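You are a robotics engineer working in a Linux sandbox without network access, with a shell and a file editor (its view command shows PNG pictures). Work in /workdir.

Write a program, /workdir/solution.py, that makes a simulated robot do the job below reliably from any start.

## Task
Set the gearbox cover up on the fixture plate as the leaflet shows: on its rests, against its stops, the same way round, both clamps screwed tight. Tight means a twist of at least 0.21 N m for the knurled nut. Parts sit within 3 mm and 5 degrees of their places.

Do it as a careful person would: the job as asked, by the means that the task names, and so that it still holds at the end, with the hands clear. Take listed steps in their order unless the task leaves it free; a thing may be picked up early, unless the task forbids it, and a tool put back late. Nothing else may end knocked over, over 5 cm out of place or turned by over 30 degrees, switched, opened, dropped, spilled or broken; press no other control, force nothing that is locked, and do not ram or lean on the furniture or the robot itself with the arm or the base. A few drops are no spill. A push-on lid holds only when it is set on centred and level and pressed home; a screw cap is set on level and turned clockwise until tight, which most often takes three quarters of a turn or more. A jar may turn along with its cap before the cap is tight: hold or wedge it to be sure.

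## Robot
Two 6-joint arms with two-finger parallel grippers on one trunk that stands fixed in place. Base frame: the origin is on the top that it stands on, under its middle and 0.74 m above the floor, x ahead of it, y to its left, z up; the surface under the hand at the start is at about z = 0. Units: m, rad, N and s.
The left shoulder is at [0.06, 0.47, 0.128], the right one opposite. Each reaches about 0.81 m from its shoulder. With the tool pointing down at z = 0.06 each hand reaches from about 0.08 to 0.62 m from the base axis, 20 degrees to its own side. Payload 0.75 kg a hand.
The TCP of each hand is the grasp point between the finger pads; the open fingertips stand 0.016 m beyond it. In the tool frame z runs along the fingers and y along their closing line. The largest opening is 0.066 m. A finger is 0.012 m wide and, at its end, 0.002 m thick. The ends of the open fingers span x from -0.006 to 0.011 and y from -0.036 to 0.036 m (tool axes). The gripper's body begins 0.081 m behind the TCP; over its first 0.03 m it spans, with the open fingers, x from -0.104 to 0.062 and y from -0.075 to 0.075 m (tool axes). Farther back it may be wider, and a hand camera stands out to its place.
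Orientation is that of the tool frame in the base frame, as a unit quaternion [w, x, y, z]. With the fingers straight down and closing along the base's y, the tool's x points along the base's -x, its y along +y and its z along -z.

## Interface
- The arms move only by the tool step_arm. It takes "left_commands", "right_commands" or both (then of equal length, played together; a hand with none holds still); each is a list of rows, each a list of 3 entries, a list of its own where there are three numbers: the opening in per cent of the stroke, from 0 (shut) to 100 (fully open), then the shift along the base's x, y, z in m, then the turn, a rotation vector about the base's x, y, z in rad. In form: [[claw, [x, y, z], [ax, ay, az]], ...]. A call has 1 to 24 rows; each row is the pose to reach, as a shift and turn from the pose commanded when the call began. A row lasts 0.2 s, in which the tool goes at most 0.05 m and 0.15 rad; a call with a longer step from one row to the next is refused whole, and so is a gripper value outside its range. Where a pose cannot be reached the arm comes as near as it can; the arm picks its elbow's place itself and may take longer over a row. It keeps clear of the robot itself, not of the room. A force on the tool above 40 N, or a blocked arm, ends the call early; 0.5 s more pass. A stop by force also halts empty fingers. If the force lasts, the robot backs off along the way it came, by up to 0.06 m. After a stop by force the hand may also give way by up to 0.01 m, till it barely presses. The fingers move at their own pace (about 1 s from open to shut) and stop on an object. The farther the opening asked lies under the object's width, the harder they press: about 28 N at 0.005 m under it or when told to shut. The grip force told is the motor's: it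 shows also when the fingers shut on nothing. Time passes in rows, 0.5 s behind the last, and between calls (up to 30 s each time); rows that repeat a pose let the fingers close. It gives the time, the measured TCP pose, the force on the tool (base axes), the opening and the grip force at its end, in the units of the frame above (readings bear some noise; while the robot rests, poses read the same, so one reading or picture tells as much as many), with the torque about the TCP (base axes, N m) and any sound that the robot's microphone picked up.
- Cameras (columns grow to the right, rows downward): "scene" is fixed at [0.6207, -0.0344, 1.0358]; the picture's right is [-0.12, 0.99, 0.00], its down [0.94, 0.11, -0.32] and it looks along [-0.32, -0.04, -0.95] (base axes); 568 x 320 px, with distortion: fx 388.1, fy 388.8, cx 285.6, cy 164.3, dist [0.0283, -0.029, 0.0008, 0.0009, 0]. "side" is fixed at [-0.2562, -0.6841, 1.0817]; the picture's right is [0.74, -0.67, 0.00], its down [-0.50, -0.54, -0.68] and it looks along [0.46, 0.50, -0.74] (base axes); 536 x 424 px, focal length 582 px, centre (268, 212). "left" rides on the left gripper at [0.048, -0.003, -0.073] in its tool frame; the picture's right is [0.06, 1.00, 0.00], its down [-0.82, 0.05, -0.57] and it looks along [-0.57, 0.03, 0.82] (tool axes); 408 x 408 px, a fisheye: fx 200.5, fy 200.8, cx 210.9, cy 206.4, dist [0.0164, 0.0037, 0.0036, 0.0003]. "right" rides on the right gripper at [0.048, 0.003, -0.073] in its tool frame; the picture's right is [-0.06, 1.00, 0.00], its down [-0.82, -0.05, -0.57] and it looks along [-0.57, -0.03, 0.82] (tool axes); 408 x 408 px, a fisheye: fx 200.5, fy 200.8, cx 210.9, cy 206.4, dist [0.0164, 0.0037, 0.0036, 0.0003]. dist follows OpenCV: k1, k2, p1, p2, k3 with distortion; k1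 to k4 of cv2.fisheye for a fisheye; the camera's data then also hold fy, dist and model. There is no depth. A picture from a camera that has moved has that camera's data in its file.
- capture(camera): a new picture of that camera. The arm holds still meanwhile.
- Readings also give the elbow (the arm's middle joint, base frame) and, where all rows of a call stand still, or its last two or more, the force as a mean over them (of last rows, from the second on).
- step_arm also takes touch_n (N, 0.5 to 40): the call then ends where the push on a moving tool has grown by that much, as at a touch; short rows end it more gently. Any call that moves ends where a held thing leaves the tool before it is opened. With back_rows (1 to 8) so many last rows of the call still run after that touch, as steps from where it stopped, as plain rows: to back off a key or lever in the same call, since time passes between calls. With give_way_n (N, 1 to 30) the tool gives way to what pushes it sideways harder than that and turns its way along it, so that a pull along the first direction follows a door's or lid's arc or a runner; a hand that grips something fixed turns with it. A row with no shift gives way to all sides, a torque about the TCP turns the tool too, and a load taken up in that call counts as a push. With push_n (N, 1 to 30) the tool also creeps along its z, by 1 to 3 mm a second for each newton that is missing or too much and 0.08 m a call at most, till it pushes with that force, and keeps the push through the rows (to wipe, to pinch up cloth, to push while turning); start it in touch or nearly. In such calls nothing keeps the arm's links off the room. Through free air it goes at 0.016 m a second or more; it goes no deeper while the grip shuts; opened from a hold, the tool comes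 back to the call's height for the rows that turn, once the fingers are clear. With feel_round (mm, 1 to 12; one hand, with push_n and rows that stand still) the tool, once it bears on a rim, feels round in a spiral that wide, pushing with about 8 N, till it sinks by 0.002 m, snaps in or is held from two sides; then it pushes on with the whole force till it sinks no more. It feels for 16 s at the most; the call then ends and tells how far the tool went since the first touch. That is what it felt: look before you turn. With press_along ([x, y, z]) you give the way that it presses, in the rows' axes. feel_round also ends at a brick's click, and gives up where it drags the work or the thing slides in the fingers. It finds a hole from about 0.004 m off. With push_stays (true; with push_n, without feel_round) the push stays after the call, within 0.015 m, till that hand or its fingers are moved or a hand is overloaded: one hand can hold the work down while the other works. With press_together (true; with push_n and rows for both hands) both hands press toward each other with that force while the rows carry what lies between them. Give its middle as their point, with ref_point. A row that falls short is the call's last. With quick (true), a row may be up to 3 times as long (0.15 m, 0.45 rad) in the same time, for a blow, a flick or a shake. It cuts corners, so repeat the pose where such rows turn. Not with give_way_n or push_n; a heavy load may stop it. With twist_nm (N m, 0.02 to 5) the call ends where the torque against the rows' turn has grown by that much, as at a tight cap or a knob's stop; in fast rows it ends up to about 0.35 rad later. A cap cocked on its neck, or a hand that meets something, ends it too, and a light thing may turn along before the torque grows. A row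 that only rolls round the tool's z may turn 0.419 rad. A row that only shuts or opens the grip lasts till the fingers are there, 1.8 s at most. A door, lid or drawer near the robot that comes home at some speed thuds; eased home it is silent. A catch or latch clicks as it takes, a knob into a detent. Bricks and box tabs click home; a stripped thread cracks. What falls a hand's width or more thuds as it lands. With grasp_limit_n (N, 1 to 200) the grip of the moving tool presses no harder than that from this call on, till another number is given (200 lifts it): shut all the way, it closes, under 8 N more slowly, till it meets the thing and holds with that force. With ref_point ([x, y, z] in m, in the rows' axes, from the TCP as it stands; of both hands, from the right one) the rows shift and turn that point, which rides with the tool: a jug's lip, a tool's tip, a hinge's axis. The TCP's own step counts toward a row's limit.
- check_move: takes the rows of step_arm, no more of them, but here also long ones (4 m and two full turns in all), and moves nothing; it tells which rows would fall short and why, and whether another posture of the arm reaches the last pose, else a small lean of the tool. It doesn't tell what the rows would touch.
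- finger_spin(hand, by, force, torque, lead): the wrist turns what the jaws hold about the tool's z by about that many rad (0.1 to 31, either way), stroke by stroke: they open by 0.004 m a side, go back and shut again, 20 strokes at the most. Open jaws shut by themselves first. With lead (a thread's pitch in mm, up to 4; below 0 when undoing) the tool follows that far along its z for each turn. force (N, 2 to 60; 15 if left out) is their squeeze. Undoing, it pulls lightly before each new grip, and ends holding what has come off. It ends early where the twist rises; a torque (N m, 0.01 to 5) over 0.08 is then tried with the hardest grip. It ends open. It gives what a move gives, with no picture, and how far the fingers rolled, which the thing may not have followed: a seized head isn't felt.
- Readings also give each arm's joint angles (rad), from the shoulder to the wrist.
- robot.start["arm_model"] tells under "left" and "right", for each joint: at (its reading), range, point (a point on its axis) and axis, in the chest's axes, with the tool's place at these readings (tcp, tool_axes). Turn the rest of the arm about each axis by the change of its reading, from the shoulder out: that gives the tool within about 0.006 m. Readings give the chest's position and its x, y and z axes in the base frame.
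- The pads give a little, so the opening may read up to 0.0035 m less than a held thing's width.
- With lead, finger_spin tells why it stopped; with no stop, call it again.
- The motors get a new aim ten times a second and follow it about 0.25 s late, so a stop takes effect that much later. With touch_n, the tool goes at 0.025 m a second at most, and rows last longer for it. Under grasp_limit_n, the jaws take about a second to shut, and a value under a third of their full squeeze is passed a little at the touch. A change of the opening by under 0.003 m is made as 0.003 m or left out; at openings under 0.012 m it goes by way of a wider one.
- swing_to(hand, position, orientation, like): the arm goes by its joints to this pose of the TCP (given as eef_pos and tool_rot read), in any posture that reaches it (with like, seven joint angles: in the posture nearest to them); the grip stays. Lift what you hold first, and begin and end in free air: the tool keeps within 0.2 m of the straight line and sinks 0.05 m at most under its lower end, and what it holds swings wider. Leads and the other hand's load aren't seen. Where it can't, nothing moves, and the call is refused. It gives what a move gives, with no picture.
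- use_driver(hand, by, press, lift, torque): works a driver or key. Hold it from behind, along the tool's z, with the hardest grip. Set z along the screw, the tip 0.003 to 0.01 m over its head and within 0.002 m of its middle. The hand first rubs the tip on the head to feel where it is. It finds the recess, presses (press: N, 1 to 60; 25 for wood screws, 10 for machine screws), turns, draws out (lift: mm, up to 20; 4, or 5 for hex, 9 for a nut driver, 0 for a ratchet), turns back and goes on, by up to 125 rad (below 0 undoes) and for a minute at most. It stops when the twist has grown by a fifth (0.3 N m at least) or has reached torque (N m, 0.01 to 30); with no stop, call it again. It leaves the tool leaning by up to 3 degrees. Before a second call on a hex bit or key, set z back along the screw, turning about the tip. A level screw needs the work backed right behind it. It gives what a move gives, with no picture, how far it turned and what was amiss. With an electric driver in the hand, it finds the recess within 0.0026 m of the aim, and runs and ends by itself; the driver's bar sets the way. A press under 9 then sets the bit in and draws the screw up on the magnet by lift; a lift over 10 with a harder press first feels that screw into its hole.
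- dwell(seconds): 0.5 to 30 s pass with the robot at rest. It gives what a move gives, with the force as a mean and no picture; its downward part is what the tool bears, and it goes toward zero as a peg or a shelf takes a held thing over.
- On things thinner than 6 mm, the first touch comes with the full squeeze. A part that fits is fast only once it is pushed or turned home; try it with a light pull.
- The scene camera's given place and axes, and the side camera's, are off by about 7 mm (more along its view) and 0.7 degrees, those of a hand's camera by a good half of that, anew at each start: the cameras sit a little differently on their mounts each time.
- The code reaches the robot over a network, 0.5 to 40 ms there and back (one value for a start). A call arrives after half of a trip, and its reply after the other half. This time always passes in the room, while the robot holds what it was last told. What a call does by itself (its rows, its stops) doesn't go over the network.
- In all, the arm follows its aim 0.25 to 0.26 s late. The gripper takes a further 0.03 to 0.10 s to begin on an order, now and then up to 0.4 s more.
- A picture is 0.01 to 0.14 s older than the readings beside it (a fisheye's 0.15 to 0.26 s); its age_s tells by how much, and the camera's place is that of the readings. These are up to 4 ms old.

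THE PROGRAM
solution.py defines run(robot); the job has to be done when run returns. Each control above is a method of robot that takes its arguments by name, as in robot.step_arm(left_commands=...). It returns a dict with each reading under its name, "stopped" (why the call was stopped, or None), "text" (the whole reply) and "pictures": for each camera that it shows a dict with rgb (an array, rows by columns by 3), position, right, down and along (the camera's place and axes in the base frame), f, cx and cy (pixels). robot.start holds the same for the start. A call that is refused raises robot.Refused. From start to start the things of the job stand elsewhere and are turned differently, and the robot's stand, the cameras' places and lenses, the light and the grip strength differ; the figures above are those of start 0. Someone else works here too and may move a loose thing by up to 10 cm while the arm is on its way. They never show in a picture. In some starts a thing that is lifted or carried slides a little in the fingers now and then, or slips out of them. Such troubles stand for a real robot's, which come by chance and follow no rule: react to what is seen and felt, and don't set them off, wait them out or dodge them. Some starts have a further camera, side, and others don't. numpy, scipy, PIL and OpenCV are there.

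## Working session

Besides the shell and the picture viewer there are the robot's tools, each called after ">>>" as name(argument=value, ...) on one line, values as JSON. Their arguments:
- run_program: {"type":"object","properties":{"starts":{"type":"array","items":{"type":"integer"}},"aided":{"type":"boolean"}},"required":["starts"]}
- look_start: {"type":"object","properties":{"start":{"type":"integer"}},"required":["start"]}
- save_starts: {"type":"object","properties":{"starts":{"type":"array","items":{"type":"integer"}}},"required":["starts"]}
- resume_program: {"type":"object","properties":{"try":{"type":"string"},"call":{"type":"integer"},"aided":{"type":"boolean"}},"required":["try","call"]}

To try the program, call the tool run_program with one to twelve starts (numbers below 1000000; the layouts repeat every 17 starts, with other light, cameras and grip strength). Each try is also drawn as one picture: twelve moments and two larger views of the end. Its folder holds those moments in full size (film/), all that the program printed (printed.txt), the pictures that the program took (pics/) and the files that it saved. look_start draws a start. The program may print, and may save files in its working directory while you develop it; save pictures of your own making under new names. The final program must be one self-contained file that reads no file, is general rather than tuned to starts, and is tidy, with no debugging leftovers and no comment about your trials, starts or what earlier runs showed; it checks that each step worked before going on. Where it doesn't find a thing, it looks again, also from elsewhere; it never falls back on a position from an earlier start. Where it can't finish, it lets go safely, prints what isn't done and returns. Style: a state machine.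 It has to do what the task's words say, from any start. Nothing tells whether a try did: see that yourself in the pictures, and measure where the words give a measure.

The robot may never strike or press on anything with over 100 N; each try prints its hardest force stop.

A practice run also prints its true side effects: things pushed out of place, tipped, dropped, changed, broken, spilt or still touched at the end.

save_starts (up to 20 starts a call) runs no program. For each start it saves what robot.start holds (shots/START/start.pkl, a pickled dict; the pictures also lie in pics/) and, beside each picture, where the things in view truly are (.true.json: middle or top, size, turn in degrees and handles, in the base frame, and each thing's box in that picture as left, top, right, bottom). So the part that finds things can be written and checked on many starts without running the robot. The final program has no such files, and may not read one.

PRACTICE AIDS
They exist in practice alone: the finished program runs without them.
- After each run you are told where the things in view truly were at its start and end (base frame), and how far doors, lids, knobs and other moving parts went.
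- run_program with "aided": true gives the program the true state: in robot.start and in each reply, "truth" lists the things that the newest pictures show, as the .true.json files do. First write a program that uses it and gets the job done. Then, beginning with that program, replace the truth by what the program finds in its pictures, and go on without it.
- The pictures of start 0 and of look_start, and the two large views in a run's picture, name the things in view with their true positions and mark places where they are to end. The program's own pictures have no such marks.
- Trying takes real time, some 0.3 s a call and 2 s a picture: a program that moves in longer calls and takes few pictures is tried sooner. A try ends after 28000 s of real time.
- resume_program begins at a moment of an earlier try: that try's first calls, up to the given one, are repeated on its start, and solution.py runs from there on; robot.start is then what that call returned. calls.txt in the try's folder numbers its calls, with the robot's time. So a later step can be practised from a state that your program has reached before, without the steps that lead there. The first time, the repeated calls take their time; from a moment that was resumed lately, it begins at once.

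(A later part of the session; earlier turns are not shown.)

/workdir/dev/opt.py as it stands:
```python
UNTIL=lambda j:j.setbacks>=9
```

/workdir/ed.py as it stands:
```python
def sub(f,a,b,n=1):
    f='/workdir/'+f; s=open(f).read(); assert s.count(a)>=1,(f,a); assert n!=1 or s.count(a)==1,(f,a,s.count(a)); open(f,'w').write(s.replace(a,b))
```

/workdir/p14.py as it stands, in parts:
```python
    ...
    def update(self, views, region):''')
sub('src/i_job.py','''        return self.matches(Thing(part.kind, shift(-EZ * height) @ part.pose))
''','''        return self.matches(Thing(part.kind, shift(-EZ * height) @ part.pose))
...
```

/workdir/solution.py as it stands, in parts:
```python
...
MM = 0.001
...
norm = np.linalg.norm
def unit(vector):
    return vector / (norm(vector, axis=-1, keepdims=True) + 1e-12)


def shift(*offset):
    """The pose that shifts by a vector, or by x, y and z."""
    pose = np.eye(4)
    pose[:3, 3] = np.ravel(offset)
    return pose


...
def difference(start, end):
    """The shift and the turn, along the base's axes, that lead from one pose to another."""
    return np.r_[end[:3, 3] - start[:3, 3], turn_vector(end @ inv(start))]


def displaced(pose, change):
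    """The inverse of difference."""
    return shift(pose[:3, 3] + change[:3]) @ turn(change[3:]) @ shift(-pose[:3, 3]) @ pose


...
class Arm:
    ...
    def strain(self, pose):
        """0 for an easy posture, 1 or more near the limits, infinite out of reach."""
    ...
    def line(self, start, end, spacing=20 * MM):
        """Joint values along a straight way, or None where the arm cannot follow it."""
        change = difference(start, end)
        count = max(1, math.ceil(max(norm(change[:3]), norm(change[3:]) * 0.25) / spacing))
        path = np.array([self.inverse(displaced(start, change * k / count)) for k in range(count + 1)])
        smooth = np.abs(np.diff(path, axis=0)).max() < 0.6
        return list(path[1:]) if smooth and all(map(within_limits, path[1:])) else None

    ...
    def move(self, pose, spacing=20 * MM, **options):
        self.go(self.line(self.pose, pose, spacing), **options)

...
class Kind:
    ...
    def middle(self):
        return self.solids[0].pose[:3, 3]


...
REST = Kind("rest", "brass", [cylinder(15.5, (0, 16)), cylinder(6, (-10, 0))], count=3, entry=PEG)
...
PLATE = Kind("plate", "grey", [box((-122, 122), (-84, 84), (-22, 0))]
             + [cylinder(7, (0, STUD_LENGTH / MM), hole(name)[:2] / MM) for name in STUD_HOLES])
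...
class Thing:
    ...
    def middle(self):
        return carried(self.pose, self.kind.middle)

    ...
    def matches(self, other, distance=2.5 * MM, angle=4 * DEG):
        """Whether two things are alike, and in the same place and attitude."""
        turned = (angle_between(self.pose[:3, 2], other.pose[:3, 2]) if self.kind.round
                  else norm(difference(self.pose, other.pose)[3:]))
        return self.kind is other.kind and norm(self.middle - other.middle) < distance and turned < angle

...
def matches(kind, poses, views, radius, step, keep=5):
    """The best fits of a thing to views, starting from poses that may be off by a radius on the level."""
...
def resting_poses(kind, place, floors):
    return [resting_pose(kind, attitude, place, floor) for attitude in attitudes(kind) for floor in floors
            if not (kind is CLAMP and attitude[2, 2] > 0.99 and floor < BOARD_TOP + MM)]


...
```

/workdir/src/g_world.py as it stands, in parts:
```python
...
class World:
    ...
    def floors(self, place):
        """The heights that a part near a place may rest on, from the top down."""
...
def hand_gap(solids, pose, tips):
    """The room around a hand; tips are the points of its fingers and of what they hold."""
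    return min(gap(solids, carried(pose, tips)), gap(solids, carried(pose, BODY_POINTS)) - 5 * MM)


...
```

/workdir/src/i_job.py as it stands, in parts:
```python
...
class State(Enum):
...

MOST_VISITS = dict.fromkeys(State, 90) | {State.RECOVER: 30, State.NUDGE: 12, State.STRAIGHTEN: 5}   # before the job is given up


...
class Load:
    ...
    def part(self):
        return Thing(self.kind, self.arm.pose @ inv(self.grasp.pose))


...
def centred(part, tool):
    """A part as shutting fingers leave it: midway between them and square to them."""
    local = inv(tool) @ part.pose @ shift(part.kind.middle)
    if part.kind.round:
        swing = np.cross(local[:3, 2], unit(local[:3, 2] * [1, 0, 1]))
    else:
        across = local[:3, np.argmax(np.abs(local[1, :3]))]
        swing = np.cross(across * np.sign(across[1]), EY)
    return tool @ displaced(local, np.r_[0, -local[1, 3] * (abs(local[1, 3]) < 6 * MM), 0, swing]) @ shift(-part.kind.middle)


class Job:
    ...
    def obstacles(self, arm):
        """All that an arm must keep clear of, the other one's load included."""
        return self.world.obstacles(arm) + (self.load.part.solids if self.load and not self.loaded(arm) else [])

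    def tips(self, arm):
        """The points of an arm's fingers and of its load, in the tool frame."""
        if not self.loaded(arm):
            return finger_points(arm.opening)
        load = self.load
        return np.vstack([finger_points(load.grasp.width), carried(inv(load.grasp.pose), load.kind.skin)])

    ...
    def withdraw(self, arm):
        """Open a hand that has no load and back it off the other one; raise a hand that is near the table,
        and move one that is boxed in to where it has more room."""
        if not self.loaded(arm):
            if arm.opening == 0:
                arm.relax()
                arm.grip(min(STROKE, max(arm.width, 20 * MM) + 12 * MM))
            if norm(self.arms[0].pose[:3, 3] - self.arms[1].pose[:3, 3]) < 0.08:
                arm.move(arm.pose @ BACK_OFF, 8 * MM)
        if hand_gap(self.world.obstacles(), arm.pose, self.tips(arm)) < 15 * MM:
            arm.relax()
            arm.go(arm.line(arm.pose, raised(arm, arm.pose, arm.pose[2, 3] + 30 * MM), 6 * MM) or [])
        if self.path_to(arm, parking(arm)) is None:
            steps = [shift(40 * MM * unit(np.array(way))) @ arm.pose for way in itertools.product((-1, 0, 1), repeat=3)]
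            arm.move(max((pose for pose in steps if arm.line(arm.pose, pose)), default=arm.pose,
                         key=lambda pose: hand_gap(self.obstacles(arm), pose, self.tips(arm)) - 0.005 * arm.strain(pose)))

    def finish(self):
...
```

```bash
cd /workdir && cat src/g_world.py
```

```text
# ----------------------------------------------------------------------------------------------
# What is known of the table, and ways round it
# ----------------------------------------------------------------------------------------------

TABLE = box((-1000, 2000), (-2000, 2000), (-100, 0))
STANDS = [cylinder(110, (0, 30)), cylinder(50, (0, 1100))] + [   # of the scene camera and of the arms
    cylinder(diameter, (0, height), (60, y)) for diameter, height in ((205, 25), (130, 190)) for y in (-470, 470)]
WORK_AREA = ((0.08, 0.72), (-0.6, 0.52), (0, 0.065))
WHOLE_TABLE = ((-0.08, 0.76), (-0.66, 0.66), (0, 0.11))
UNSURVEYED = [box((150, 700), (-520, 420), (0, 100)), box((500, 700), (-300, 230), (0, 280))]
HOLDER_PLACE, LEAFLET_PLACE = np.array([[60, -230, 12], [171, 25, 0]]) * MM   # roughly, from the board's middle
LEAFLET_STAND = box((0, 110), (-212, 212), (0, 294)).placed(LEAFLET_LEAN)
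FINGER_ROOM = box((-25, 27), (-62, 62), (-81, 17))
CRUISE = 66 * MM   # fingers and load travel at least this high, above any loose part
# Scores of a match that is worth a close look, that is believed after one, and that needs none.
LEAST_SCORE, SURE_SCORE, GOOD_SCORE = 0.3, 0.43, 0.62
DOWN = turn(EY * math.pi)


def lowered(yaw, pitch=0.0, roll=0.0):
    """The tool pointing down; with a positive pitch, the fingers swing away from the camera's side."""
    return turn(EZ * yaw) @ turn(-EY * pitch) @ turn(EX * roll) @ DOWN


def parking(arm):
    """Where a hand waits while the other one works."""
    return shift(0.24, arm.side * 0.36, 0.2) @ lowered(-arm.side * 0.5)


class World:
    """The plate, the furniture and the parts, as they were last seen."""

    def __init__(self, arms):
        self.arms = arms
        self.plate = None
        self.board = self.holder = None
        self.anchor = None   # where the plate was when the furniture was found
        self.furniture = list(UNSURVEYED)
        self.sites, self.loose = [], []
        self.doubts = {}   # about supposed parts that a close look or a grasp did not confirm

    @property
    def fitted(self):
        return [site.part for site in self.sites if site.part]

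    @property
    def parts(self):
        return self.loose + self.fitted

    @property
    def fixed_solids(self):
        plate = [] if self.plate is None else [Thing(PLATE, self.plate)]
        return STANDS + self.furniture + [solid for thing in plate + self.fitted for solid in thing.solids]

    @property
    def next_site(self):
        return next((site for site in self.sites if not site.done), None)

    @property
    def shoved(self):
        """Whether the plate has moved so far that the board may have gone along."""
        return norm(difference(self.anchor, self.plate) * [1, 1, 0, 0, 0, 0.2]) > 4 * MM

    def on_plate(self, thing):
        return bool((np.abs(carried(inv(self.plate), thing.middle)[:2]) < PLATE_HALF).all())

    def move_plate(self, pose):
        """Take a new pose of the plate; what is on it goes along."""
        pose = levelled(pose, PLATE_TOP)
        for thing in filter(self.on_plate, self.sites + self.parts):
            thing.pose = pose @ inv(self.plate) @ thing.pose
        self.plate = pose

    def track_plate(self, view):
        """Follow the plate, which stands loose, by the holes that a view shows."""
        for offset in sorted(grid((-8 * MM, 9 * MM), (-8 * MM, 9 * MM), 4 * MM).reshape(-1, 3), key=norm):
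            seen = measure_plate(view, shift(offset) @ self.plate, CLOSELY, 6)
            if seen:
                self.move_plate(seen.pose)
                return

    def obstacles(self, arm=None, without=()):
        """Everything that an arm's hand must not meet."""
        solids = [TABLE] + self.fixed_solids
        solids += [solid for part in self.loose if part not in without for solid in part.solids]
        for other in self.arms:
            if arm is not None and other is not arm:
                solids += [solid.placed(other.pose) for solid in HAND_BODY + [FINGER_ROOM]]
        return solids

    def floors(self, place):
        """The heights that a part near a place may rest on, from the top down."""
        heights = [PLATE_TOP + STUD_LENGTH - 7 * MM for stud in Thing(PLATE, self.plate).solids[1:]
                   if norm((stud.pose[:3, 3] - place)[:2]) < 12 * MM]
        flat = [part for part in self.parts if not part.kind.round and abs(part.pose[2, 2]) > 0.99]
        for slab in sorted(flat + [Thing(PLATE, self.plate), self.holder, self.board], key=lambda slab: -slab.middle[2]):
            body = slab.solids[0]
            off = (np.abs(carried(inv(body.pose), place)) - body.half)[:2].max()
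            if off < 12 * MM:
                heights.append(body.pose[2, 3] + body.half[2])
            if off < -12 * MM and slab not in flat:
                return heights
        return heights + [0.0]

    def board_spots(self):
        """Spots on the board, short of its printed label and of the leaflet, where parts are hard to see."""
        return carried(self.board.pose, grid((-0.14, 0.07), (-0.32, 0.33), 0.02, BOARD_TOP).reshape(-1, 3))

    def find_furniture(self, views):
        ground = grid((0.0, 0.8), (-0.65, 0.65), 4 * MM, BOARD_TOP)
        contrast = colour_map(views, "wood", ground) - colour_map(views, "blue", ground)
        cover = cv2.blur(contrast, tuple(np.round(BOARD.solids[0].half[:2] / (2 * MM)).astype(int).tolist()))
        guess = shift(ground.reshape(-1, 3)[cover.argmax()] * [1, 1, 0])

        def found(kind, poses, radius):
            fits = [thing for thing in matches(kind, poses, views, radius, 2 * MM, 2) if thing.score > 0.25]
            if not fits:
                raise Setback(f"the {kind.name} was not found")
            return Thing(kind, max(fits, key=lambda thing: thing.score).pose)

        board = found(BOARD, [guess @ turn(EZ * k * DEG) for k in range(-4, 5)], 16 * MM)
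        board.pose = levelled(board.pose, 0)
        holder = found(HOLDER, [board.pose @ shift(HOLDER_PLACE)], 30 * MM)
        leaflet = found(LEAFLET, [board.pose @ shift(LEAFLET_PLACE)], 80 * MM)
        self.board, self.holder, self.anchor = board, holder, self.plate
        self.furniture = board.solids + holder.solids + [LEAFLET_STAND.placed(leaflet.pose)]

    def best_views(self, views, place):
        """The nearest few views in which no hand, furniture or fitted part hides a place."""
        place = np.r_[place[:2], max(place[2], self.floors(place)[-1] + 8 * MM)]
        patch, solids = place + grid((-8 * MM, 9 * MM), (-8 * MM, 9 * MM), 8 * MM), self.fixed_solids
        distances = {view: norm(view.pose[:3, 3] - place) for view in views if view.shows(patch).mean() > 0.7
                     and gap(solids, np.linspace(place, view.pose[:3, 3], 60)[4:]) > -2 * MM}
        nearest = sorted(distances, key=distances.get)[:4]
        return [view for view in nearest if distances[view] < 1.8 * distances[nearest[0]]]

    def identify(self, kind, place, views):
        """The part of a kind that the views show near a place, if any."""
        views, (radius, step) = self.best_views(views, place), np.array((9, 1.3) if kind.round else (14, 1.75)) * MM
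        fits = matches(kind, resting_poses(kind, place, self.floors(place)), views, radius, step, 9 if kind is REST else 5)
        seats = [Thing(kind, pose) for pose in self.seats(kind)]
        fits += [refined(seat, views, SETTLED) for seat in seats if norm((seat.middle - place)[:2]) < 2 * radius]
        if kind.round and fits:
            fits.append(refined(max(fits, key=lambda part: part.score).flipped, views, LYING))
        for part in fits:
            if kind.round:
                part.score += bonus(part, views)
            if len(views) == 1:
                part.score *= 0.75   # a single view is easily matched by chance
        fits = [part for part in fits if part.score > LEAST_SCORE
                and gap(self.fixed_solids, part.solids[0].skin(6 * MM)) > -4 * MM]
        best = max(fits, key=lambda part: self.credit(part) + 0.08 * any(map(part.matches, seats)), default=None)
        return squared(best, views) if best and len(views) > 1 else best

    def seats(self, kind):
        """The free places of the fixture that take a kind of part."""
        poses = [site.pose for site in self.sites if site.kind is kind and not site.part]
        if kind in PINS:
            return [self.plate @ shift(hole(name)) for name in SPARE_HOLES] + poses
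        return [shift(EZ * THREAD_LENGTH * k / 3) @ pose for pose in poses for k in range(4 if kind is NUT else 1)]

    def credit(self, part):
        """How much to believe in a part: less far from the board, and as one was sought in vain."""
        return (part.score - 1.2 * self.board.solids[0].distance(part.middle)
                - sum(doubt for other, doubt in self.doubts.items() if part.matches(other, 6 * MM, 25 * DEG)))

    def find_parts(self, kind, views, known, region):
        """The parts of a kind that the views show in a region, besides the known parts."""
        found, tried, spots = [], 0, colour_spots(kind, views, region)
        likely = [self.next_site.middle] if self.next_site and self.next_site.kind is kind else []
        likely += list(carried(self.holder.pose, HELD_CLAMPS)) if kind is CLAMP else []
        spots = [(spot, 1.0) for spot in likely if inside(spot[:2], region)] + spots
        for spot, clearness in spots:
            sure = sum(part.kind is kind and part.score > GOOD_SCORE for part in known + found)
            if tried > kind.count + 9 or (sure >= kind.count and clearness < 0.45):
                break
            taken = [solid for part in known + found for solid in part.solids] + self.furniture[-1:] + STANDS
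            if gap(taken + (self.board.solids[1:] if kind is NUT else []), spot[None]) < 2 * MM:
                continue
            tried += 1
            part = self.identify(kind, spot, views)
            if part is not None and not any(part.overlaps(other) for other in known):
                rivals = [other for other in found if part.overlaps(other)]
                if all(part.score > other.score for other in rivals):
                    found = [other for other in found if other not in rivals] + [part]
        return found

    def gone(self, part, views):
        """Whether views with a clear sight of a part's place show that it is no longer there."""
        others = [solid for other in self.parts if other is not part for solid in other.solids]
        clear = [view for view in self.best_views(views, part.middle)
                 if gap(others, np.linspace(part.middle, view.pose[:3, 3], 40)) > 4 * MM]
        return len(clear) > 0 and colour_share(part, clear) < 0.12

    def review(self, views):
        """Free the sites whose parts no longer show in place, as far as nothing rests on them yet."""
        last = self.fitted[-1].kind if self.fitted else None
        for site in self.sites:
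            if site.part and site.kind is not NUT and (site.kind is last or last in PINS):
                part, site.part = site.part, None
                best = self.best_views(views, part.middle)
                if len(best) < 2 or site.filled(sought(part, best), best):
                    site.part = part
                else:
                    site.done = False
                    self.loose.append(part)

    def update(self, views, region):
        """Bring the loose parts in a region (ranges of x, y and z) up to date with some views."""
        self.loose = [part for part in self.loose if not (inside(part.middle, region) and self.gone(part, views))]
        known = self.fitted + [part for part in self.loose if not inside(part.middle, region)]
        for part in [part for part in self.loose if part not in known]:
            best = self.best_views(views, part.middle)
            seen = refined(part, best, STANDING if part.tilt < 2 * DEG else LYING)
            if seen.score > GOOD_SCORE and len(best) > 1:
                part.pose, part.score = seen.pose, seen.score
                known.append(part)
            elif len(best) > 1:
                part.score = (part.score + seen.score) / 2
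        for kind in PART_KINDS:
            wanted = kind.count - sum(part.kind is kind for part in self.fitted)
            found = self.find_parts(kind, views, known, region) if wanted else []
            old = [part for part in self.loose if part.kind is kind and not any(map(part.overlaps, found))]
            best = sorted(found + old, key=self.credit, reverse=True)[:wanted]
            self.loose = [part for part in self.loose if part.kind is not kind] + best
            known += [part for part in best if part.score > SURE_SCORE and part not in known]


def inside(point, region):
    return all(low < value < high for value, (low, high) in zip(point, region))


def gap(solids, points, limit=0.05):
    """The least distance between points and solids, as far as it is under a limit."""
    middle = points.mean(0)
    radius = norm(points - middle, axis=1).max()
    near = [solid for solid in solids if solid.distance(middle) < radius + limit]
    return min([limit] + [solid.distance(points).min() for solid in near])


def hand_gap(solids, pose, tips):
    """The room around a hand; tips are the points of its fingers and of what they hold."""
    return min(gap(solids, carried(pose, tips)), gap(solids, carried(pose, BODY_POINTS)) - 5 * MM)


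def raised(arm, pose, height):
    """A pose lifted to a height, and drawn toward the shoulder if that would stretch the arm."""
    rise = max(0.0, height - pose[2, 3])
    wrist = pose[:3, 3] - pose[:3, 2] * HAND_LENGTH - arm.shoulder
    reach = math.sqrt(max(max(norm(wrist), 0.55) ** 2 - (wrist[2] + rise) ** 2, 0.01))
    pull = min(1.0, reach / norm(wrist[:2])) - 1
    return shift(wrist[0] * pull, wrist[1] * pull, rise) @ pose


def route(arm, goal, solids, tips, margin):
    """The lowest way from where the arm is to a pose that keeps a margin, else the roomiest, as joint values."""
    start = arm.pose
    ends = [(pose, hand_gap(solids, pose, tips) - MM) for pose in (start, goal)]
    least = min(4 * MM, *(room - MM for _, room in ends))
    if ends[1][1] < -MM:
        return None

    def wanted(pose):
        """Right over its ends, a way has to do with the room that there is."""
        return min(margin, *(room + 0.4 * norm(difference(end, pose) * [1, 1, 0, 0.05, 0.05, 0.05]) for end, room in ends))

    best, most = None, -math.inf
    floors = [CRUISE - (tips @ pose[2, :3]).min() for pose in (start, goal)]
    for height in np.r_[0, max(start[2, 3], goal[2, 3], *floors) + np.array([0, 15, 30, 50, 80, 120, 170]) * MM]:
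        first, second = raised(arm, start, max(height, floors[0])), raised(arm, goal, max(height, floors[1]))
        up, down = arm.line(start, first), arm.line(second, goal)
        if up is None or down is None:
            continue
        begin, end = arm.inverse(first), arm.inverse(second)
        count = math.ceil(max(np.abs(end - begin) / [0.05, 0.05, 0.07, 0.1, 0.1, 0.12]) + 1e-6)
        path = up + list(np.linspace(begin, end, count + 1)[1:]) + down
        rooms, wishes = np.array([(hand_gap(solids, pose, tips), wanted(pose)) for pose in map(arm.forward, path)]).T
        spare = (rooms - wishes).min()
        if spare >= 0:
            return path
        if rooms.min() > least and spare > most + 0.5 * MM:
            best, most = path, spare
    return best


def vantage(arm, orientation, point, distance, above=10 * DEG):
    """The tool pose from which the camera sees a point a little off its axis, clear of the fingers."""
    sight = carried(arm.mount, np.array([0, -math.sin(above), math.cos(above)]) * distance)
    return shift(point) @ orientation @ shift(-sight)


def spread(entries, distance, count):
    """Choose entries that lie far apart, beginning with the first."""
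    chosen = entries[:1]
    while len(chosen) < min(count, len(entries)):
        chosen.append(max(entries, key=lambda entry: min(distance(entry, other) for other in chosen)))
    return chosen


def survey_poses(world, widely, seed):
    """For each arm, poses from which the cameras together see the board and its surroundings best."""
    cells = grid(*WHOLE_TABLE[:2], 25 * MM, BOARD_TOP).reshape(-1, 3)
    cells = cells[np.min([norm(cells - arm.shoulder, axis=1) for arm in world.arms], axis=0) < 0.68]
    board = world.board or Thing(BOARD, shift(world.plate[:3, 3] * [1, 1, 0] + 20 * MM * EX))
    need = np.exp(-board.solids[0].distance(cells) / (0.3 if widely else 0.07))
    chance, solids, options = np.random.default_rng(seed), world.obstacles(), []
    for arm in world.arms:
        view = arm.look()
        for point in chance.choice(cells[cells[:, 1] * arm.side > -0.12], 1500):
            yaw, pitch, distance = chance.uniform([-math.pi, -15 * DEG, 0.19], [math.pi, 15 * DEG, 0.27])
            pose = vantage(arm, lowered(yaw, pitch), point, distance)
            if arm.strain(pose) < 0.8 and hand_gap(solids, pose, finger_points(STROKE)) > 20 * MM:
                there = carried(view.tool @ inv(pose), cells)
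                nearness = np.clip((0.34 - norm(there - view.pose[:3, 3], axis=1)) / 0.12, 0, 1)
                options.append((arm, pose, nearness * view.shows(there)))
    poses = {arm: [] for arm in world.arms}
    for _ in range(26 if widely else 16):
        arm, pose, seen = options.pop(np.argmax([seen @ need for _, _, seen in options]))
        poses[arm].append(pose)
        need *= 1 - 0.55 * seen
    return poses


SIGHTING_SCATTER = np.array([0.35 * MM] * 3 + [0.12 * DEG] * 3)


def calibration_poses(arm, world, count=10):
    """Views of the plate that together tell the most about an arm that is not yet calibrated."""
    solids, tips, size = world.obstacles(arm), finger_points(STROKE), len(BUILD_ERRORS)
    poses = [vantage(arm, lowered(yaw * DEG, pitch * DEG, roll * DEG), world.plate[:3, 3], distance)
             for yaw, pitch, roll, distance
             in itertools.product(range(0, 360, 30), (-45, -15, 15), (-30, 0, 30), (0.18, 0.3))]
    postures = [arm.inverse(pose) for pose in poses if arm.strain(pose) < 0.7 and hand_gap(solids, pose, tips) > 0.025]
    local = [inv(arm.forward(joints) @ arm.mount) @ world.plate for joints in postures]
    slopes = np.zeros((len(postures), 6, size))
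    for k, step in enumerate(0.05 * np.eye(size)):
        arm.adjust(step)
        slopes[..., k] = [difference(world.plate, arm.forward(joints) @ arm.mount @ seen) / SIGHTING_SCATTER / 0.05
                          for joints, seen in zip(postures, local)]
    arm.adjust(np.zeros(size))
    gains, known, chosen = slopes.transpose(0, 2, 1) @ slopes, np.eye(size), []
    for _ in range(count):
        best = np.argmax(np.linalg.slogdet(known + gains)[1])
        known, gains[best] = known + gains[best], 0
        chosen.append(postures[best])
    return [arm.forward(joints) for joints in sorted(chosen, key=lambda joints: joints[5])]


def calibrate(arms, sightings, plate):
    """Fit the arms' calibrations to sightings (arm, view, plate's pose) of the plate.

    Returns the plate's pose and the misfit of each sighting in standard deviations.
    """
    seen = [(arm, view.joints, inv(view.pose) @ pose) for arm, view, pose in sightings]

    def misfits(vector):
        for arm, calibration in zip(arms, vector[3:].reshape(len(arms), -1)):
            arm.adjust(calibration)
        pose = plate @ shift(*vector[:2] * MM, 0) @ turn(EZ * vector[2] * DEG)
        return pose, np.array([difference(pose, arm.forward(joints) @ arm.mount @ local) / SIGHTING_SCATTER
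                               for arm, joints, local in seen])

    fit = least_squares(lambda vector: np.r_[misfits(vector)[1].ravel(), vector[3:]],
                        np.zeros(3 + len(BUILD_ERRORS) * len(arms)), loss="soft_l1", f_scale=2.0, max_nfev=40)
    pose, errors = misfits(fit.x)
    return pose, np.sqrt((errors ** 2).mean(1))
```

```bash
cd /workdir && cat build.py mk.sh; for s in 58 59 61 62 63 64 65 66; do echo "== $s"; grep -c "" runs/034_start$s/printed.txt; grep -E "^[A-Z_]+: |Not done" runs/034_start$s/printed.txt | head -8; tail -1 runs/034_start$s/calls.txt | cut -c1-100; done
```

```text
import sys,glob
# build.py [extra files...] : solution.py = src/*.py + extras ; also dev/sol.py (importable)
core=''.join(open(f).read() for f in sorted(glob.glob('/workdir/src/*.py')))
open('/workdir/dev/sol.py','w').write(core)
if len(sys.argv)>1 and sys.argv[1]=='-': sys.exit()
open('/workdir/solution.py','w').write(core+''.join('\n\n'+open(f).read() for f in sys.argv[1:]))
#!/bin/bash
# mk.sh [python lines...] : dev build with options
cd /workdir; printf '%s\n' "$@" > dev/opt.py; python build.py dev/base.py dev/j.py dev/opt.py; python -m py_compile solution.py; rm -rf __pycache__/solution*
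== 58
0
732 1388.4 s step_arm
== 59
0
793 1527.3 s step_arm
== 61
0
779 1626.0 s step_arm
== 62
0
712 1434.4 s step_arm
== 63
1
PICK: the right arm was stopped: stopped in row 6 (right hand): the held thing left the tool; the commanded pose is now the measured one
816 1691.2 s step_arm
== 64
0
792 1550.0 s step_arm
== 65
0
736 1466.7 s step_arm
== 66
0
680 1357.7 s step_arm
```

```bash
cd /workdir && cp -r src src_034 && python - <<'E'
from ed import sub
sub('src/g_world.py','''        for slab in sorted(flat + [Thing(PLATE, self.plate), self.holder, self.board], key=lambda slab: -slab.middle[2]):
''','''        slabs = flat + [Thing(PLATE, self.plate), self.holder, self.board]
        for slab in sorted(slabs, key=lambda slab: -slab.middle[2]):
''')
sub('src/g_world.py','''        fits = matches(kind, resting_poses(kind, place, self.floors(place)), views, radius, step, 9 if kind is REST else 5)
''','''        poses = resting_poses(kind, place, self.floors(place))
        fits = matches(kind, poses, views, radius, step, 9 if kind is REST else 5)
''')
sub('src/g_world.py','''        return min(margin, *(room + 0.4 * norm(difference(end, pose) * [1, 1, 0, 0.05, 0.05, 0.05]) for end, room in ends))
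''','''        weights = [1, 1, 0, 0.05, 0.05, 0.05]
        return min(margin, *(room + 0.4 * norm(difference(end, pose) * weights) for end, room in ends))
''')
sub('src/i_job.py','''MOST_VISITS = dict.fromkeys(State, 90) | {State.RECOVER: 30, State.NUDGE: 12, State.STRAIGHTEN: 5}   # before the job is given up
''','''# How often a state may come round before the job is given up.
MOST_VISITS = dict.fromkeys(State, 90) | {State.RECOVER: 30, State.NUDGE: 12, State.STRAIGHTEN: 5}
''')
sub('src/i_job.py','''    return tool @ displaced(local, np.r_[0, -local[1, 3] * (abs(local[1, 3]) < 6 * MM), 0, swing]) @ shift(-part.kind.middle)
''','''    slide = -local[1, 3] if abs(local[1, 3]) < 6 * MM else 0.0
    return tool @ displaced(local, np.r_[0, slide, 0, swing]) @ shift(-part.kind.middle)
''')
sub('src/i_job.py','''            steps = [shift(40 * MM * unit(np.array(way))) @ arm.pose for way in itertools.product((-1, 0, 1), repeat=3)]
            arm.move(max((pose for pose in steps if arm.line(arm.pose, pose)), default=arm.pose,
                         key=lambda pose: hand_gap(self.obstacles(arm), pose, self.tips(arm)) - 0.005 * arm.strain(pose)))
''','''            solids, tips = self.obstacles(arm), self.tips(arm)
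            steps = [shift(40 * MM * unit(np.array(way))) @ arm.pose for way in itertools.product((-1, 0, 1), repeat=3)]
            arm.move(max((pose for pose in steps if arm.line(arm.pose, pose)), default=arm.pose,
                         key=lambda pose: hand_gap(solids, pose, tips) - 0.005 * arm.strain(pose)))
''')
E
python build.py && python -m py_compile solution.py && awk 'length>120 {print FILENAME": "FNR": "length}' solution.py; python -m pyflakes solution.py 2>&1 | head; python - <<'E'
import re,ast
s=open('/workdir/solution.py').read()
t=ast.parse(s)
names=set()
for n in ast.walk(t):
    if isinstance(n,(ast.FunctionDef,ast.ClassDef)): names.add(n.name)
for n in t.body:
    if isinstance(n,ast.Assign):
        for x in n.targets:
            for y in ast.walk(x):
                if isinstance(y,ast.Name): names.add(y.id)
for nm in sorted(names):
    if len(re.findall(r'\b'+nm+r'\b',s))<2: print('once:',nm)
E
wc solution.py
```

```text
python3.13: No module named pyflakes
once: carry
once: check
once: choose
once: finish
once: hand_over
once: inspect
once: nudge
once: pick
once: recover
once: straighten
once: survey
once: tighten
  2303  14317 113549 solution.py
```

>>> run_program(starts=[67,68,70,71,77,80,74,82], aided=false)

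```text
start 67: the program ran to its end; ended at 1730 s after 769 calls; force stops 0; side effects: none; picture: runs/035_start67/film.png
truly, at the start (base frame, m): fixture plate middle [0.292, -0.09, 0.054], turned -90.0 degrees; rest button middle [0.269, 0.1, 0.025], turned 8.0 degrees; rest button middle [0.446, 0.243, 0.025], turned -155.0 degrees; rest button middle [0.299, 0.244, 0.025], turned -62.0 degrees; stop post middle [0.448, -0.129, 0.033], turned 155.0 degrees; stop post middle [0.363, 0.169, 0.022], turned 111.0 degrees; stop post middle [0.315, 0.157, 0.021], turned 114.0 degrees; cast gearbox cover middle [0.422, 0.14, 0.025], turned 93.0 degrees; heel clamp middle [0.38, -0.28, 0.041], turned -90.0 degrees; heel clamp middle [0.38, -0.36, 0.041], turned -90.0 degrees; knurled nut middle [0.272, -0.28, 0.02], turned -90.0 degrees; knurled nut middle [0.276, -0.449, 0.013], turned 1.0 degrees; clamp holder middle [0.382, -0.32, 0.036], turned -90.0 degrees; measuring fixture kit board middle [0.322, -0.09, 0.012], turned -90.0 degrees; leaflet middle [0.589, -0.05, 0.133], turned -90.0 degrees; red banana plug middle [0.202, 0.295, 0.006], turned -90.0 degrees
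truly, at the end (base frame, m): fixture plate middle [0.292, -0.09, 0.054], turned -90.0 degrees; rest button middle [0.305, -0.09, 0.037], turned -51.0 degrees; rest button middle [0.28, -0.04, 0.037], turned 165.0 degrees; stop post middle [0.305, -0.014, 0.046], turned 165.0 degrees; stop post middle [0.33, -0.04, 0.045], turned 76.0 degrees; stop post middle [0.33, -0.14, 0.045], turned 131.0 degrees; cast gearbox cover middle [0.293, -0.088, 0.063], turned -91.0 degrees; heel clamp middle [0.253, -0.14, 0.055], turned -91.0 degrees; heel clamp middle [0.254, -0.039, 0.055], turned -91.0 degrees; knurled nut middle [0.255, -0.04, 0.083], turned -151.0 degrees; knurled nut middle [0.255, -0.14, 0.083], turned 61.0 degrees; yellow banana plug middle [0.202, 0.38, 0.006], turned -90.0 degrees; red banana plug middle [0.202, 0.335, 0.006], turned -90.0 degrees; yellow banana plug middle [0.202, 0.42, 0.006], turned -90.0 degrees; red banana plug middle [0.202, 0.295, 0.006], turned -90.0 degrees; black banana plug middle [0.202, -0.475, 0.006], turned -90.0 degrees
CALIBRATE: the right arm cannot follow a planned way

start 68: the program ran to its end; ended at 1588 s after 697 calls; force stops 0; side effects: none; picture: runs/035_start68/film.png
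truly, at the start (base frame, m): fixture plate middle [0.342, -0.09, 0.054], turned -90.0 degrees; rest button middle [0.327, 0.085, 0.026], turned -90.0 degrees; rest button middle [0.422, 0.331, 0.008], turned 5.0 degrees; rest button middle [0.376, 0.24, 0.025], turned -126.0 degrees; stop post middle [0.473, -0.146, 0.033], turned 104.0 degrees; stop post middle [0.415, 0.164, 0.033], turned -68.0 degrees; stop post middle [0.564, 0.188, 0.009], turned 89.0 degrees; cast gearbox cover middle [0.472, 0.14, 0.025], turned 93.0 degrees; heel clamp middle [0.43, -0.28, 0.041], turned -90.0 degrees; heel clamp middle [0.43, -0.36, 0.041], turned -90.0 degrees; knurled nut middle [0.501, -0.34, 0.02], turned 93.0 degrees; knurled nut middle [0.359, -0.454, 0.013], turned 177.0 degrees; measuring fixture kit board middle [0.372, -0.09, 0.012], turned -90.0 degrees; red banana plug middle [0.252, 0.295, 0.006], turned -90.0 degrees; red test lead middle [0.406, 0.316, 0.003]; clamp holder middle [0.432, -0.32, 0.036], turned -90.0 degrees
truly, at the end (base frame, m): fixture plate middle [0.342, -0.09, 0.054], turned -90.0 degrees; rest button middle [0.329, -0.041, 0.037], turned -15.0 degrees; rest button middle [0.354, -0.091, 0.037], turned -56.0 degrees; rest button middle [0.329, -0.141, 0.037], turned 160.0 degrees; stop post middle [0.354, -0.015, 0.046], turned 123.0 degrees; stop post middle [0.38, -0.04, 0.045], turned -50.0 degrees; stop post middle [0.38, -0.141, 0.045], turned -40.0 degrees; cast gearbox cover middle [0.343, -0.089, 0.063], turned -90.0 degrees; heel clamp middle [0.303, -0.04, 0.055], turned -91.0 degrees; heel clamp middle [0.303, -0.14, 0.055], turned -90.0 degrees; knurled nut middle [0.304, -0.041, 0.083], turned 38.0 degrees; knurled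 nut middle [0.304, -0.141, 0.083], turned -154.0 degrees; yellow banana plug middle [0.252, 0.38, 0.006], turned -90.0 degrees; red banana plug middle [0.259, 0.335, 0.006], turned -89.0 degrees; yellow banana plug middle [0.252, 0.42, 0.006], turned -90.0 degrees; red banana plug middle [0.252, 0.295, 0.006], turned -90.0 degrees

start 70: the program ran to its end; ended at 1654 s after 712 calls; force stops 0; side effects: none; picture: runs/035_start70/film.png
truly, at the start (base frame, m): fixture plate middle [0.292, -0.09, 0.054], turned -90.0 degrees; rest button middle [0.31, 0.208, 0.02], turned 66.0 degrees; rest button middle [0.294, 0.243, 0.025], turned 81.0 degrees; rest button middle [0.373, 0.253, 0.025], turned 48.0 degrees; stop post middle [0.43, -0.048, 0.033], turned 140.0 degrees; stop post middle [0.449, 0.24, 0.033], turned -163.0 degrees; stop post middle [0.515, 0.199, 0.009], turned 90.0 degrees; cast gearbox cover middle [0.422, 0.14, 0.025], turned 93.0 degrees; heel clamp middle [0.38, -0.28, 0.041], turned -90.0 degrees; heel clamp middle [0.38, -0.36, 0.041], turned -90.0 degrees; knurled nut middle [0.291, -0.397, 0.02], turned 130.0 degrees; knurled nut middle [0.359, -0.456, 0.013], turned 32.0 degrees; measuring fixture kit board middle [0.322, -0.09, 0.012], turned -90.0 degrees; clamp holder middle [0.382, -0.32, 0.036], turned -90.0 degrees; leaflet middle [0.589, -0.05, 0.133], turned -90.0 degrees; red test lead middle [0.356, 0.315, 0.003]
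truly, at the end (base frame, m): fixture plate middle [0.292, -0.09, 0.054], turned -90.0 degrees; stop post middle [0.33, -0.04, 0.045], turned -170.0 degrees; stop post middle [0.305, -0.014, 0.046], turned 103.0 degrees; stop post middle [0.33, -0.14, 0.045], turned -53.0 degrees; cast gearbox cover middle [0.293, -0.088, 0.063], turned -90.0 degrees; heel clamp middle [0.252, -0.141, 0.055], turned -90.0 degrees; heel clamp middle [0.254, -0.04, 0.055], turned -90.0 degrees; knurled nut middle [0.255, -0.04, 0.083], turned 141.0 degrees; knurled nut middle [0.255, -0.14, 0.083], turned 176.0 degrees; yellow banana plug middle [0.202, 0.38, 0.006], turned -90.0 degrees; red banana plug middle [0.202, 0.335, 0.006], turned -90.0 degrees; red banana plug middle [0.202, 0.295, 0.006], turned -90.0 degrees; black banana plug middle [0.202, -0.475, 0.006], turned -90.0 degrees; clamp holder middle [0.382, -0.32, 0.036], turned -90.0 degrees; yellow test lead middle [0.356, 0.4, 0.003]; red test lead middle [0.356, 0.315, 0.003]

start 71: the program ran to its end; ended at 1648 s after 680 calls; force stops 0; side effects: none; picture: runs/035_start71/film.png
truly, at the start (base frame, m): fixture plate middle [0.292, -0.09, 0.054], turned -90.0 degrees; rest button middle [0.243, 0.211, 0.02], turned -110.0 degrees; rest button middle [0.268, 0.05, 0.02], turned -23.0 degrees; rest button middle [0.476, 0.215, 0.025], turned 165.0 degrees; stop post middle [0.328, 0.101, 0.021], turned 154.0 degrees; stop post middle [0.389, 0.285, 0.012], turned -14.0 degrees; stop post middle [0.305, 0.188, 0.033], turned 38.0 degrees; cast gearbox cover middle [0.422, 0.14, 0.025], turned 93.0 degrees; heel clamp middle [0.38, -0.28, 0.041], turned -90.0 degrees; heel clamp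 middle [0.38, -0.36, 0.041], turned -90.0 degrees; knurled nut middle [0.272, -0.245, 0.02], turned 22.0 degrees; knurled nut middle [0.363, -0.454, 0.013], turned -2.0 degrees; measuring fixture kit board middle [0.322, -0.09, 0.012], turned -90.0 degrees; leaflet middle [0.589, -0.05, 0.133], turned -90.0 degrees; clamp holder middle [0.382, -0.32, 0.036], turned -90.0 degrees; red test lead middle [0.356, 0.315, 0.003]
truly, at the end (base frame, m): fixture plate middle [0.292, -0.09, 0.054], turned -90.0 degrees; rest button middle [0.28, -0.14, 0.037], turned -60.0 degrees; rest button middle [0.304, -0.09, 0.037], turned -106.0 degrees; rest button middle [0.28, -0.04, 0.037], turned -15.0 degrees; stop post middle [0.33, -0.04, 0.045], turned -110.0 degrees; stop post middle [0.33, -0.14, 0.045], turned 169.0 degrees; stop post middle [0.305, -0.014, 0.046], turned -15.0 degrees; cast gearbox cover middle [0.292, -0.088, 0.063], turned -91.0 degrees; heel clamp middle [0.253, -0.14, 0.055], turned -90.0 degrees; heel clamp middle [0.253, -0.041, 0.055], turned -90.0 degrees; knurled nut middle [0.255, -0.04, 0.083], turned -54.0 degrees; knurled nut middle [0.255, -0.14, 0.083], turned 82.0 degrees; yellow banana plug middle [0.202, 0.38, 0.006], turned -90.0 degrees; red banana plug middle [0.202, 0.335, 0.006], turned -90.0 degrees; yellow banana plug middle [0.202, 0.42, 0.006], turned -90.0 degrees; red banana plug middle [0.202, 0.295, 0.006], turned -90.0 degrees

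start 77: the program ran to its end; ended at 1588 s after 734 calls; force stops 0; side effects: none; picture: runs/035_start77/film.png
truly, at the start (base frame, m): fixture plate middle [0.342, -0.04, 0.054], turned -90.0 degrees; rest button middle [0.334, 0.158, 0.02], turned -163.0 degrees; rest button middle [0.476, 0.283, 0.025], turned -48.0 degrees; rest button middle [0.604, 0.251, 0.008], turned -122.0 degrees; stop post middle [0.477, -0.061, 0.033], turned -21.0 degrees; stop post middle [0.322, 0.223, 0.033], turned 75.0 degrees; stop post middle [0.433, 0.321, 0.021], turned -156.0 degrees; cast gearbox cover middle [0.472, 0.19, 0.025], turned 93.0 degrees; heel clamp middle [0.43, -0.23, 0.041], turned -90.0 degrees; heel clamp middle [0.43, -0.31, 0.041], turned -90.0 degrees; knurled nut middle [0.391, -0.399, 0.013], turned 89.0 degrees; knurled nut middle [0.356, -0.307, 0.02], turned -42.0 degrees; measuring fixture kit board middle [0.372, -0.04, 0.012], turned -90.0 degrees; red banana plug middle [0.252, 0.345, 0.006], turned -90.0 degrees; clamp holder middle [0.432, -0.27, 0.036], turned -90.0 degrees; red test lead middle [0.406, 0.365, 0.003]
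truly, at the end (base frame, m): fixture plate middle [0.342, -0.04, 0.054], turned -90.0 degrees; rest button middle [0.33, 0.01, 0.037], turned -14.0 degrees; rest button middle [0.355, -0.04, 0.037], turned -82.0 degrees; stop post middle [0.38, -0.09, 0.045], turned -14.0 degrees; stop post middle [0.38, 0.01, 0.045], turned 105.0 degrees; stop post middle [0.355, 0.036, 0.046], turned 166.0 degrees; cast gearbox cover middle [0.343, -0.038, 0.063], turned -90.0 degrees; heel clamp middle [0.303, 0.01, 0.055], turned -90.0 degrees; heel clamp middle [0.303, -0.089, 0.055], turned -90.0 degrees; knurled nut middle [0.305, -0.09, 0.083], turned 177.0 degrees; knurled nut middle [0.305, 0.01, 0.083], turned -43.0 degrees; red banana plug middle [0.252, 0.345, 0.006], turned -90.0 degrees; red banana plug middle [0.252, 0.385, 0.006], turned -90.0 degrees; black banana plug middle [0.252, -0.425, 0.006], turned -90.0 degrees; yellow banana plug middle [0.252, 0.43, 0.006], turned -90.0 degrees; black banana plug middle [0.252, -0.465, 0.006], turned -90.0 degrees

start 80: the program ran to its end; ended at 1822 s after 791 calls; force stops 0; side effects: none; picture: runs/035_start80/film.png
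truly, at the start (base frame, m): fixture plate middle [0.342, -0.09, 0.054], turned -90.0 degrees; rest button middle [0.439, 0.272, 0.013], turned -69.0 degrees; rest button middle [0.373, 0.254, 0.025], turned -127.0 degrees; rest button middle [0.593, 0.203, 0.013], turned 83.0 degrees; stop post middle [0.345, 0.129, 0.022], turned -59.0 degrees; stop post middle [0.39, 0.215, 0.033], turned -9.0 degrees; stop post middle [0.335, 0.241, 0.033], turned -124.0 degrees; cast gearbox cover middle [0.472, 0.14, 0.025], turned 93.0 degrees; heel clamp middle [0.43, -0.28, 0.041], turned -90.0 degrees; heel clamp middle [0.43, -0.36, 0.041], turned -90.0 degrees; knurled nut middle [0.321, -0.306, 0.02], turned -95.0 degrees; knurled nut middle [0.504, -0.403, 0.02], turned 83.0 degrees; clamp holder middle [0.432, -0.32, 0.036], turned -90.0 degrees; measuring fixture kit board middle [0.372, -0.09, 0.012], turned -90.0 degrees; red banana plug middle [0.252, 0.295, 0.006], turned -90.0 degrees; red test lead middle [0.406, 0.315, 0.003]
truly, at the end (base frame, m): fixture plate middle [0.342, -0.09, 0.054], turned -90.0 degrees; rest button middle [0.329, -0.14, 0.037], turned -99.0 degrees; rest button middle [0.329, -0.04, 0.037], turned -35.0 degrees; rest button middle [0.354, -0.09, 0.037], turned 54.0 degrees; stop post middle [0.38, -0.14, 0.045], turned -165.0 degrees; stop post middle [0.354, -0.014, 0.045], turned -15.0 degrees; stop post middle [0.38, -0.04, 0.045], turned -76.0 degrees; cast gearbox cover middle [0.343, -0.088, 0.063], turned -90.0 degrees; heel clamp middle [0.304, -0.039, 0.055], turned -90.0 degrees; heel clamp middle [0.304, -0.139, 0.055], turned -90.0 degrees; knurled nut middle [0.305, -0.14, 0.083], turned -99.0 degrees; knurled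 nut middle [0.305, -0.04, 0.083], turned 113.0 degrees; yellow banana plug middle [0.252, 0.38, 0.006], turned -90.0 degrees; red banana plug middle [0.252, 0.335, 0.006], turned -90.0 degrees; yellow banana plug middle [0.252, 0.42, 0.006], turned -90.0 degrees; red banana plug middle [0.252, 0.295, 0.006], turned -90.0 degrees
CHOOSE: no rest is in sight

start 74: the program ran to its end; ended at 1791 s after 850 calls; force stops 0; side effects: none; picture: runs/035_start74/film.png
truly, at the start (base frame, m): fixture plate middle [0.375, -0.067, 0.054], turned -23.0 degrees; rest button middle [0.375, 0.164, 0.02], turned 157.0 degrees; rest button middle [0.385, 0.248, 0.025], turned 117.0 degrees; rest button middle [0.47, 0.252, 0.025], turned -160.0 degrees; stop post middle [0.363, 0.076, 0.021], turned -41.0 degrees; stop post middle [0.427, 0.241, 0.033], turned -100.0 degrees; stop post middle [0.351, 0.227, 0.021], turned 145.0 degrees; cast gearbox cover middle [0.472, 0.14, 0.025], turned 93.0 degrees; heel clamp middle [0.43, -0.28, 0.041], turned -90.0 degrees; heel clamp middle [0.43, -0.36, 0.041], turned -90.0 degrees; knurled nut middle [0.322, -0.28, 0.02], turned -90.0 degrees; knurled nut middle [0.353, -0.344, 0.02], turned 156.0 degrees; measuring fixture kit board middle [0.372, -0.09, 0.012], turned -90.0 degrees; red banana plug middle [0.252, 0.295, 0.006], turned -90.0 degrees; clamp holder middle [0.432, -0.32, 0.036], turned -90.0 degrees; red test lead middle [0.406, 0.315, 0.003]
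truly, at the end (base frame, m): fixture plate middle [0.375, -0.067, 0.054], turned -23.0 degrees; rest button middle [0.38, -0.055, 0.037], turned -155.0 degrees; rest button middle [0.416, -0.098, 0.037], turned -83.0 degrees; rest button middle [0.324, -0.059, 0.037], turned -158.0 degrees; stop post middle [0.436, -0.052, 0.045], turned -170.0 degrees; stop post middle [0.31, -0.026, 0.045], turned -130.0 degrees; stop post middle [0.344, -0.012, 0.045], turned -37.0 degrees; cast gearbox cover middle [0.374, -0.066, 0.063], turned -23.0 degrees; heel clamp middle [0.407, -0.123, 0.055], turned -23.0 degrees; heel clamp middle [0.313, -0.084, 0.055], turned -23.0 degrees; knurled nut middle [0.407, -0.121, 0.083], turned -159.0 degrees; knurled nut middle [0.314, -0.082, 0.083], turned 158.0 degrees; yellow banana plug middle [0.252, 0.38, 0.006], turned -90.0 degrees; red banana plug middle [0.252, 0.335, 0.006], turned -90.0 degrees; yellow banana plug middle [0.252, 0.42, 0.006], turned -90.0 degrees; red banana plug middle [0.252, 0.295, 0.006], turned -90.0 degrees

start 82: the program ran to its end; ended at 1697 s after 806 calls; force stops 0; side effects: none; picture: runs/035_start82/film.png
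truly, at the start (base frame, m): fixture plate middle [0.292, -0.09, 0.054], turned -90.0 degrees; rest button middle [0.296, 0.147, 0.025], turned 101.0 degrees; rest button middle [0.428, 0.251, 0.025], turned -62.0 degrees; rest button middle [0.327, 0.228, 0.025], turned 7.0 degrees; stop post middle [0.404, -0.169, 0.033], turned 131.0 degrees; stop post middle [0.492, 0.202, 0.021], turned 34.0 degrees; stop post middle [0.304, 0.181, 0.033], turned -103.0 degrees; cast gearbox cover middle [0.422, 0.14, 0.025], turned 93.0 degrees; heel clamp middle [0.38, -0.28, 0.041], turned -90.0 degrees; heel clamp middle [0.38, -0.36, 0.041], turned -90.0 degrees; knurled nut middle [0.347, -0.449, 0.012], turned -57.0 degrees; knurled nut middle [0.31, -0.338, 0.02], turned -77.0 degrees; measuring fixture kit board middle [0.322, -0.09, 0.012], turned -90.0 degrees; clamp holder middle [0.382, -0.32, 0.036], turned -90.0 degrees; leaflet middle [0.589, -0.05, 0.133], turned -90.0 degrees; red banana plug middle [0.202, 0.295, 0.006], turned -90.0 degrees
truly, at the end (base frame, m): fixture plate middle [0.292, -0.09, 0.054], turned -90.0 degrees; rest button middle [0.305, -0.091, 0.037], turned 7.0 degrees; rest button middle [0.279, -0.041, 0.037], turned -129.0 degrees; stop post middle [0.305, -0.014, 0.046], turned 135.0 degrees; stop post middle [0.33, -0.041, 0.045], turned -17.0 degrees; stop post middle [0.33, -0.14, 0.045], turned -146.0 degrees; cast gearbox cover middle [0.293, -0.088, 0.063], turned -90.0 degrees; heel clamp middle [0.253, -0.141, 0.055], turned -90.0 degrees; heel clamp middle [0.253, -0.04, 0.055], turned -90.0 degrees; knurled nut middle [0.255, -0.14, 0.083], turned -70.0 degrees; knurled nut middle [0.255, -0.04, 0.083], turned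 -140.0 degrees; yellow banana plug middle [0.202, 0.38, 0.006], turned -90.0 degrees; red banana plug middle [0.202, 0.335, 0.006], turned -90.0 degrees; yellow banana plug middle [0.202, 0.42, 0.006], turned -90.0 degrees; red banana plug middle [0.202, 0.295, 0.006], turned -90.0 degrees; black banana plug middle [0.202, -0.475, 0.006], turned -90.0 degrees
```

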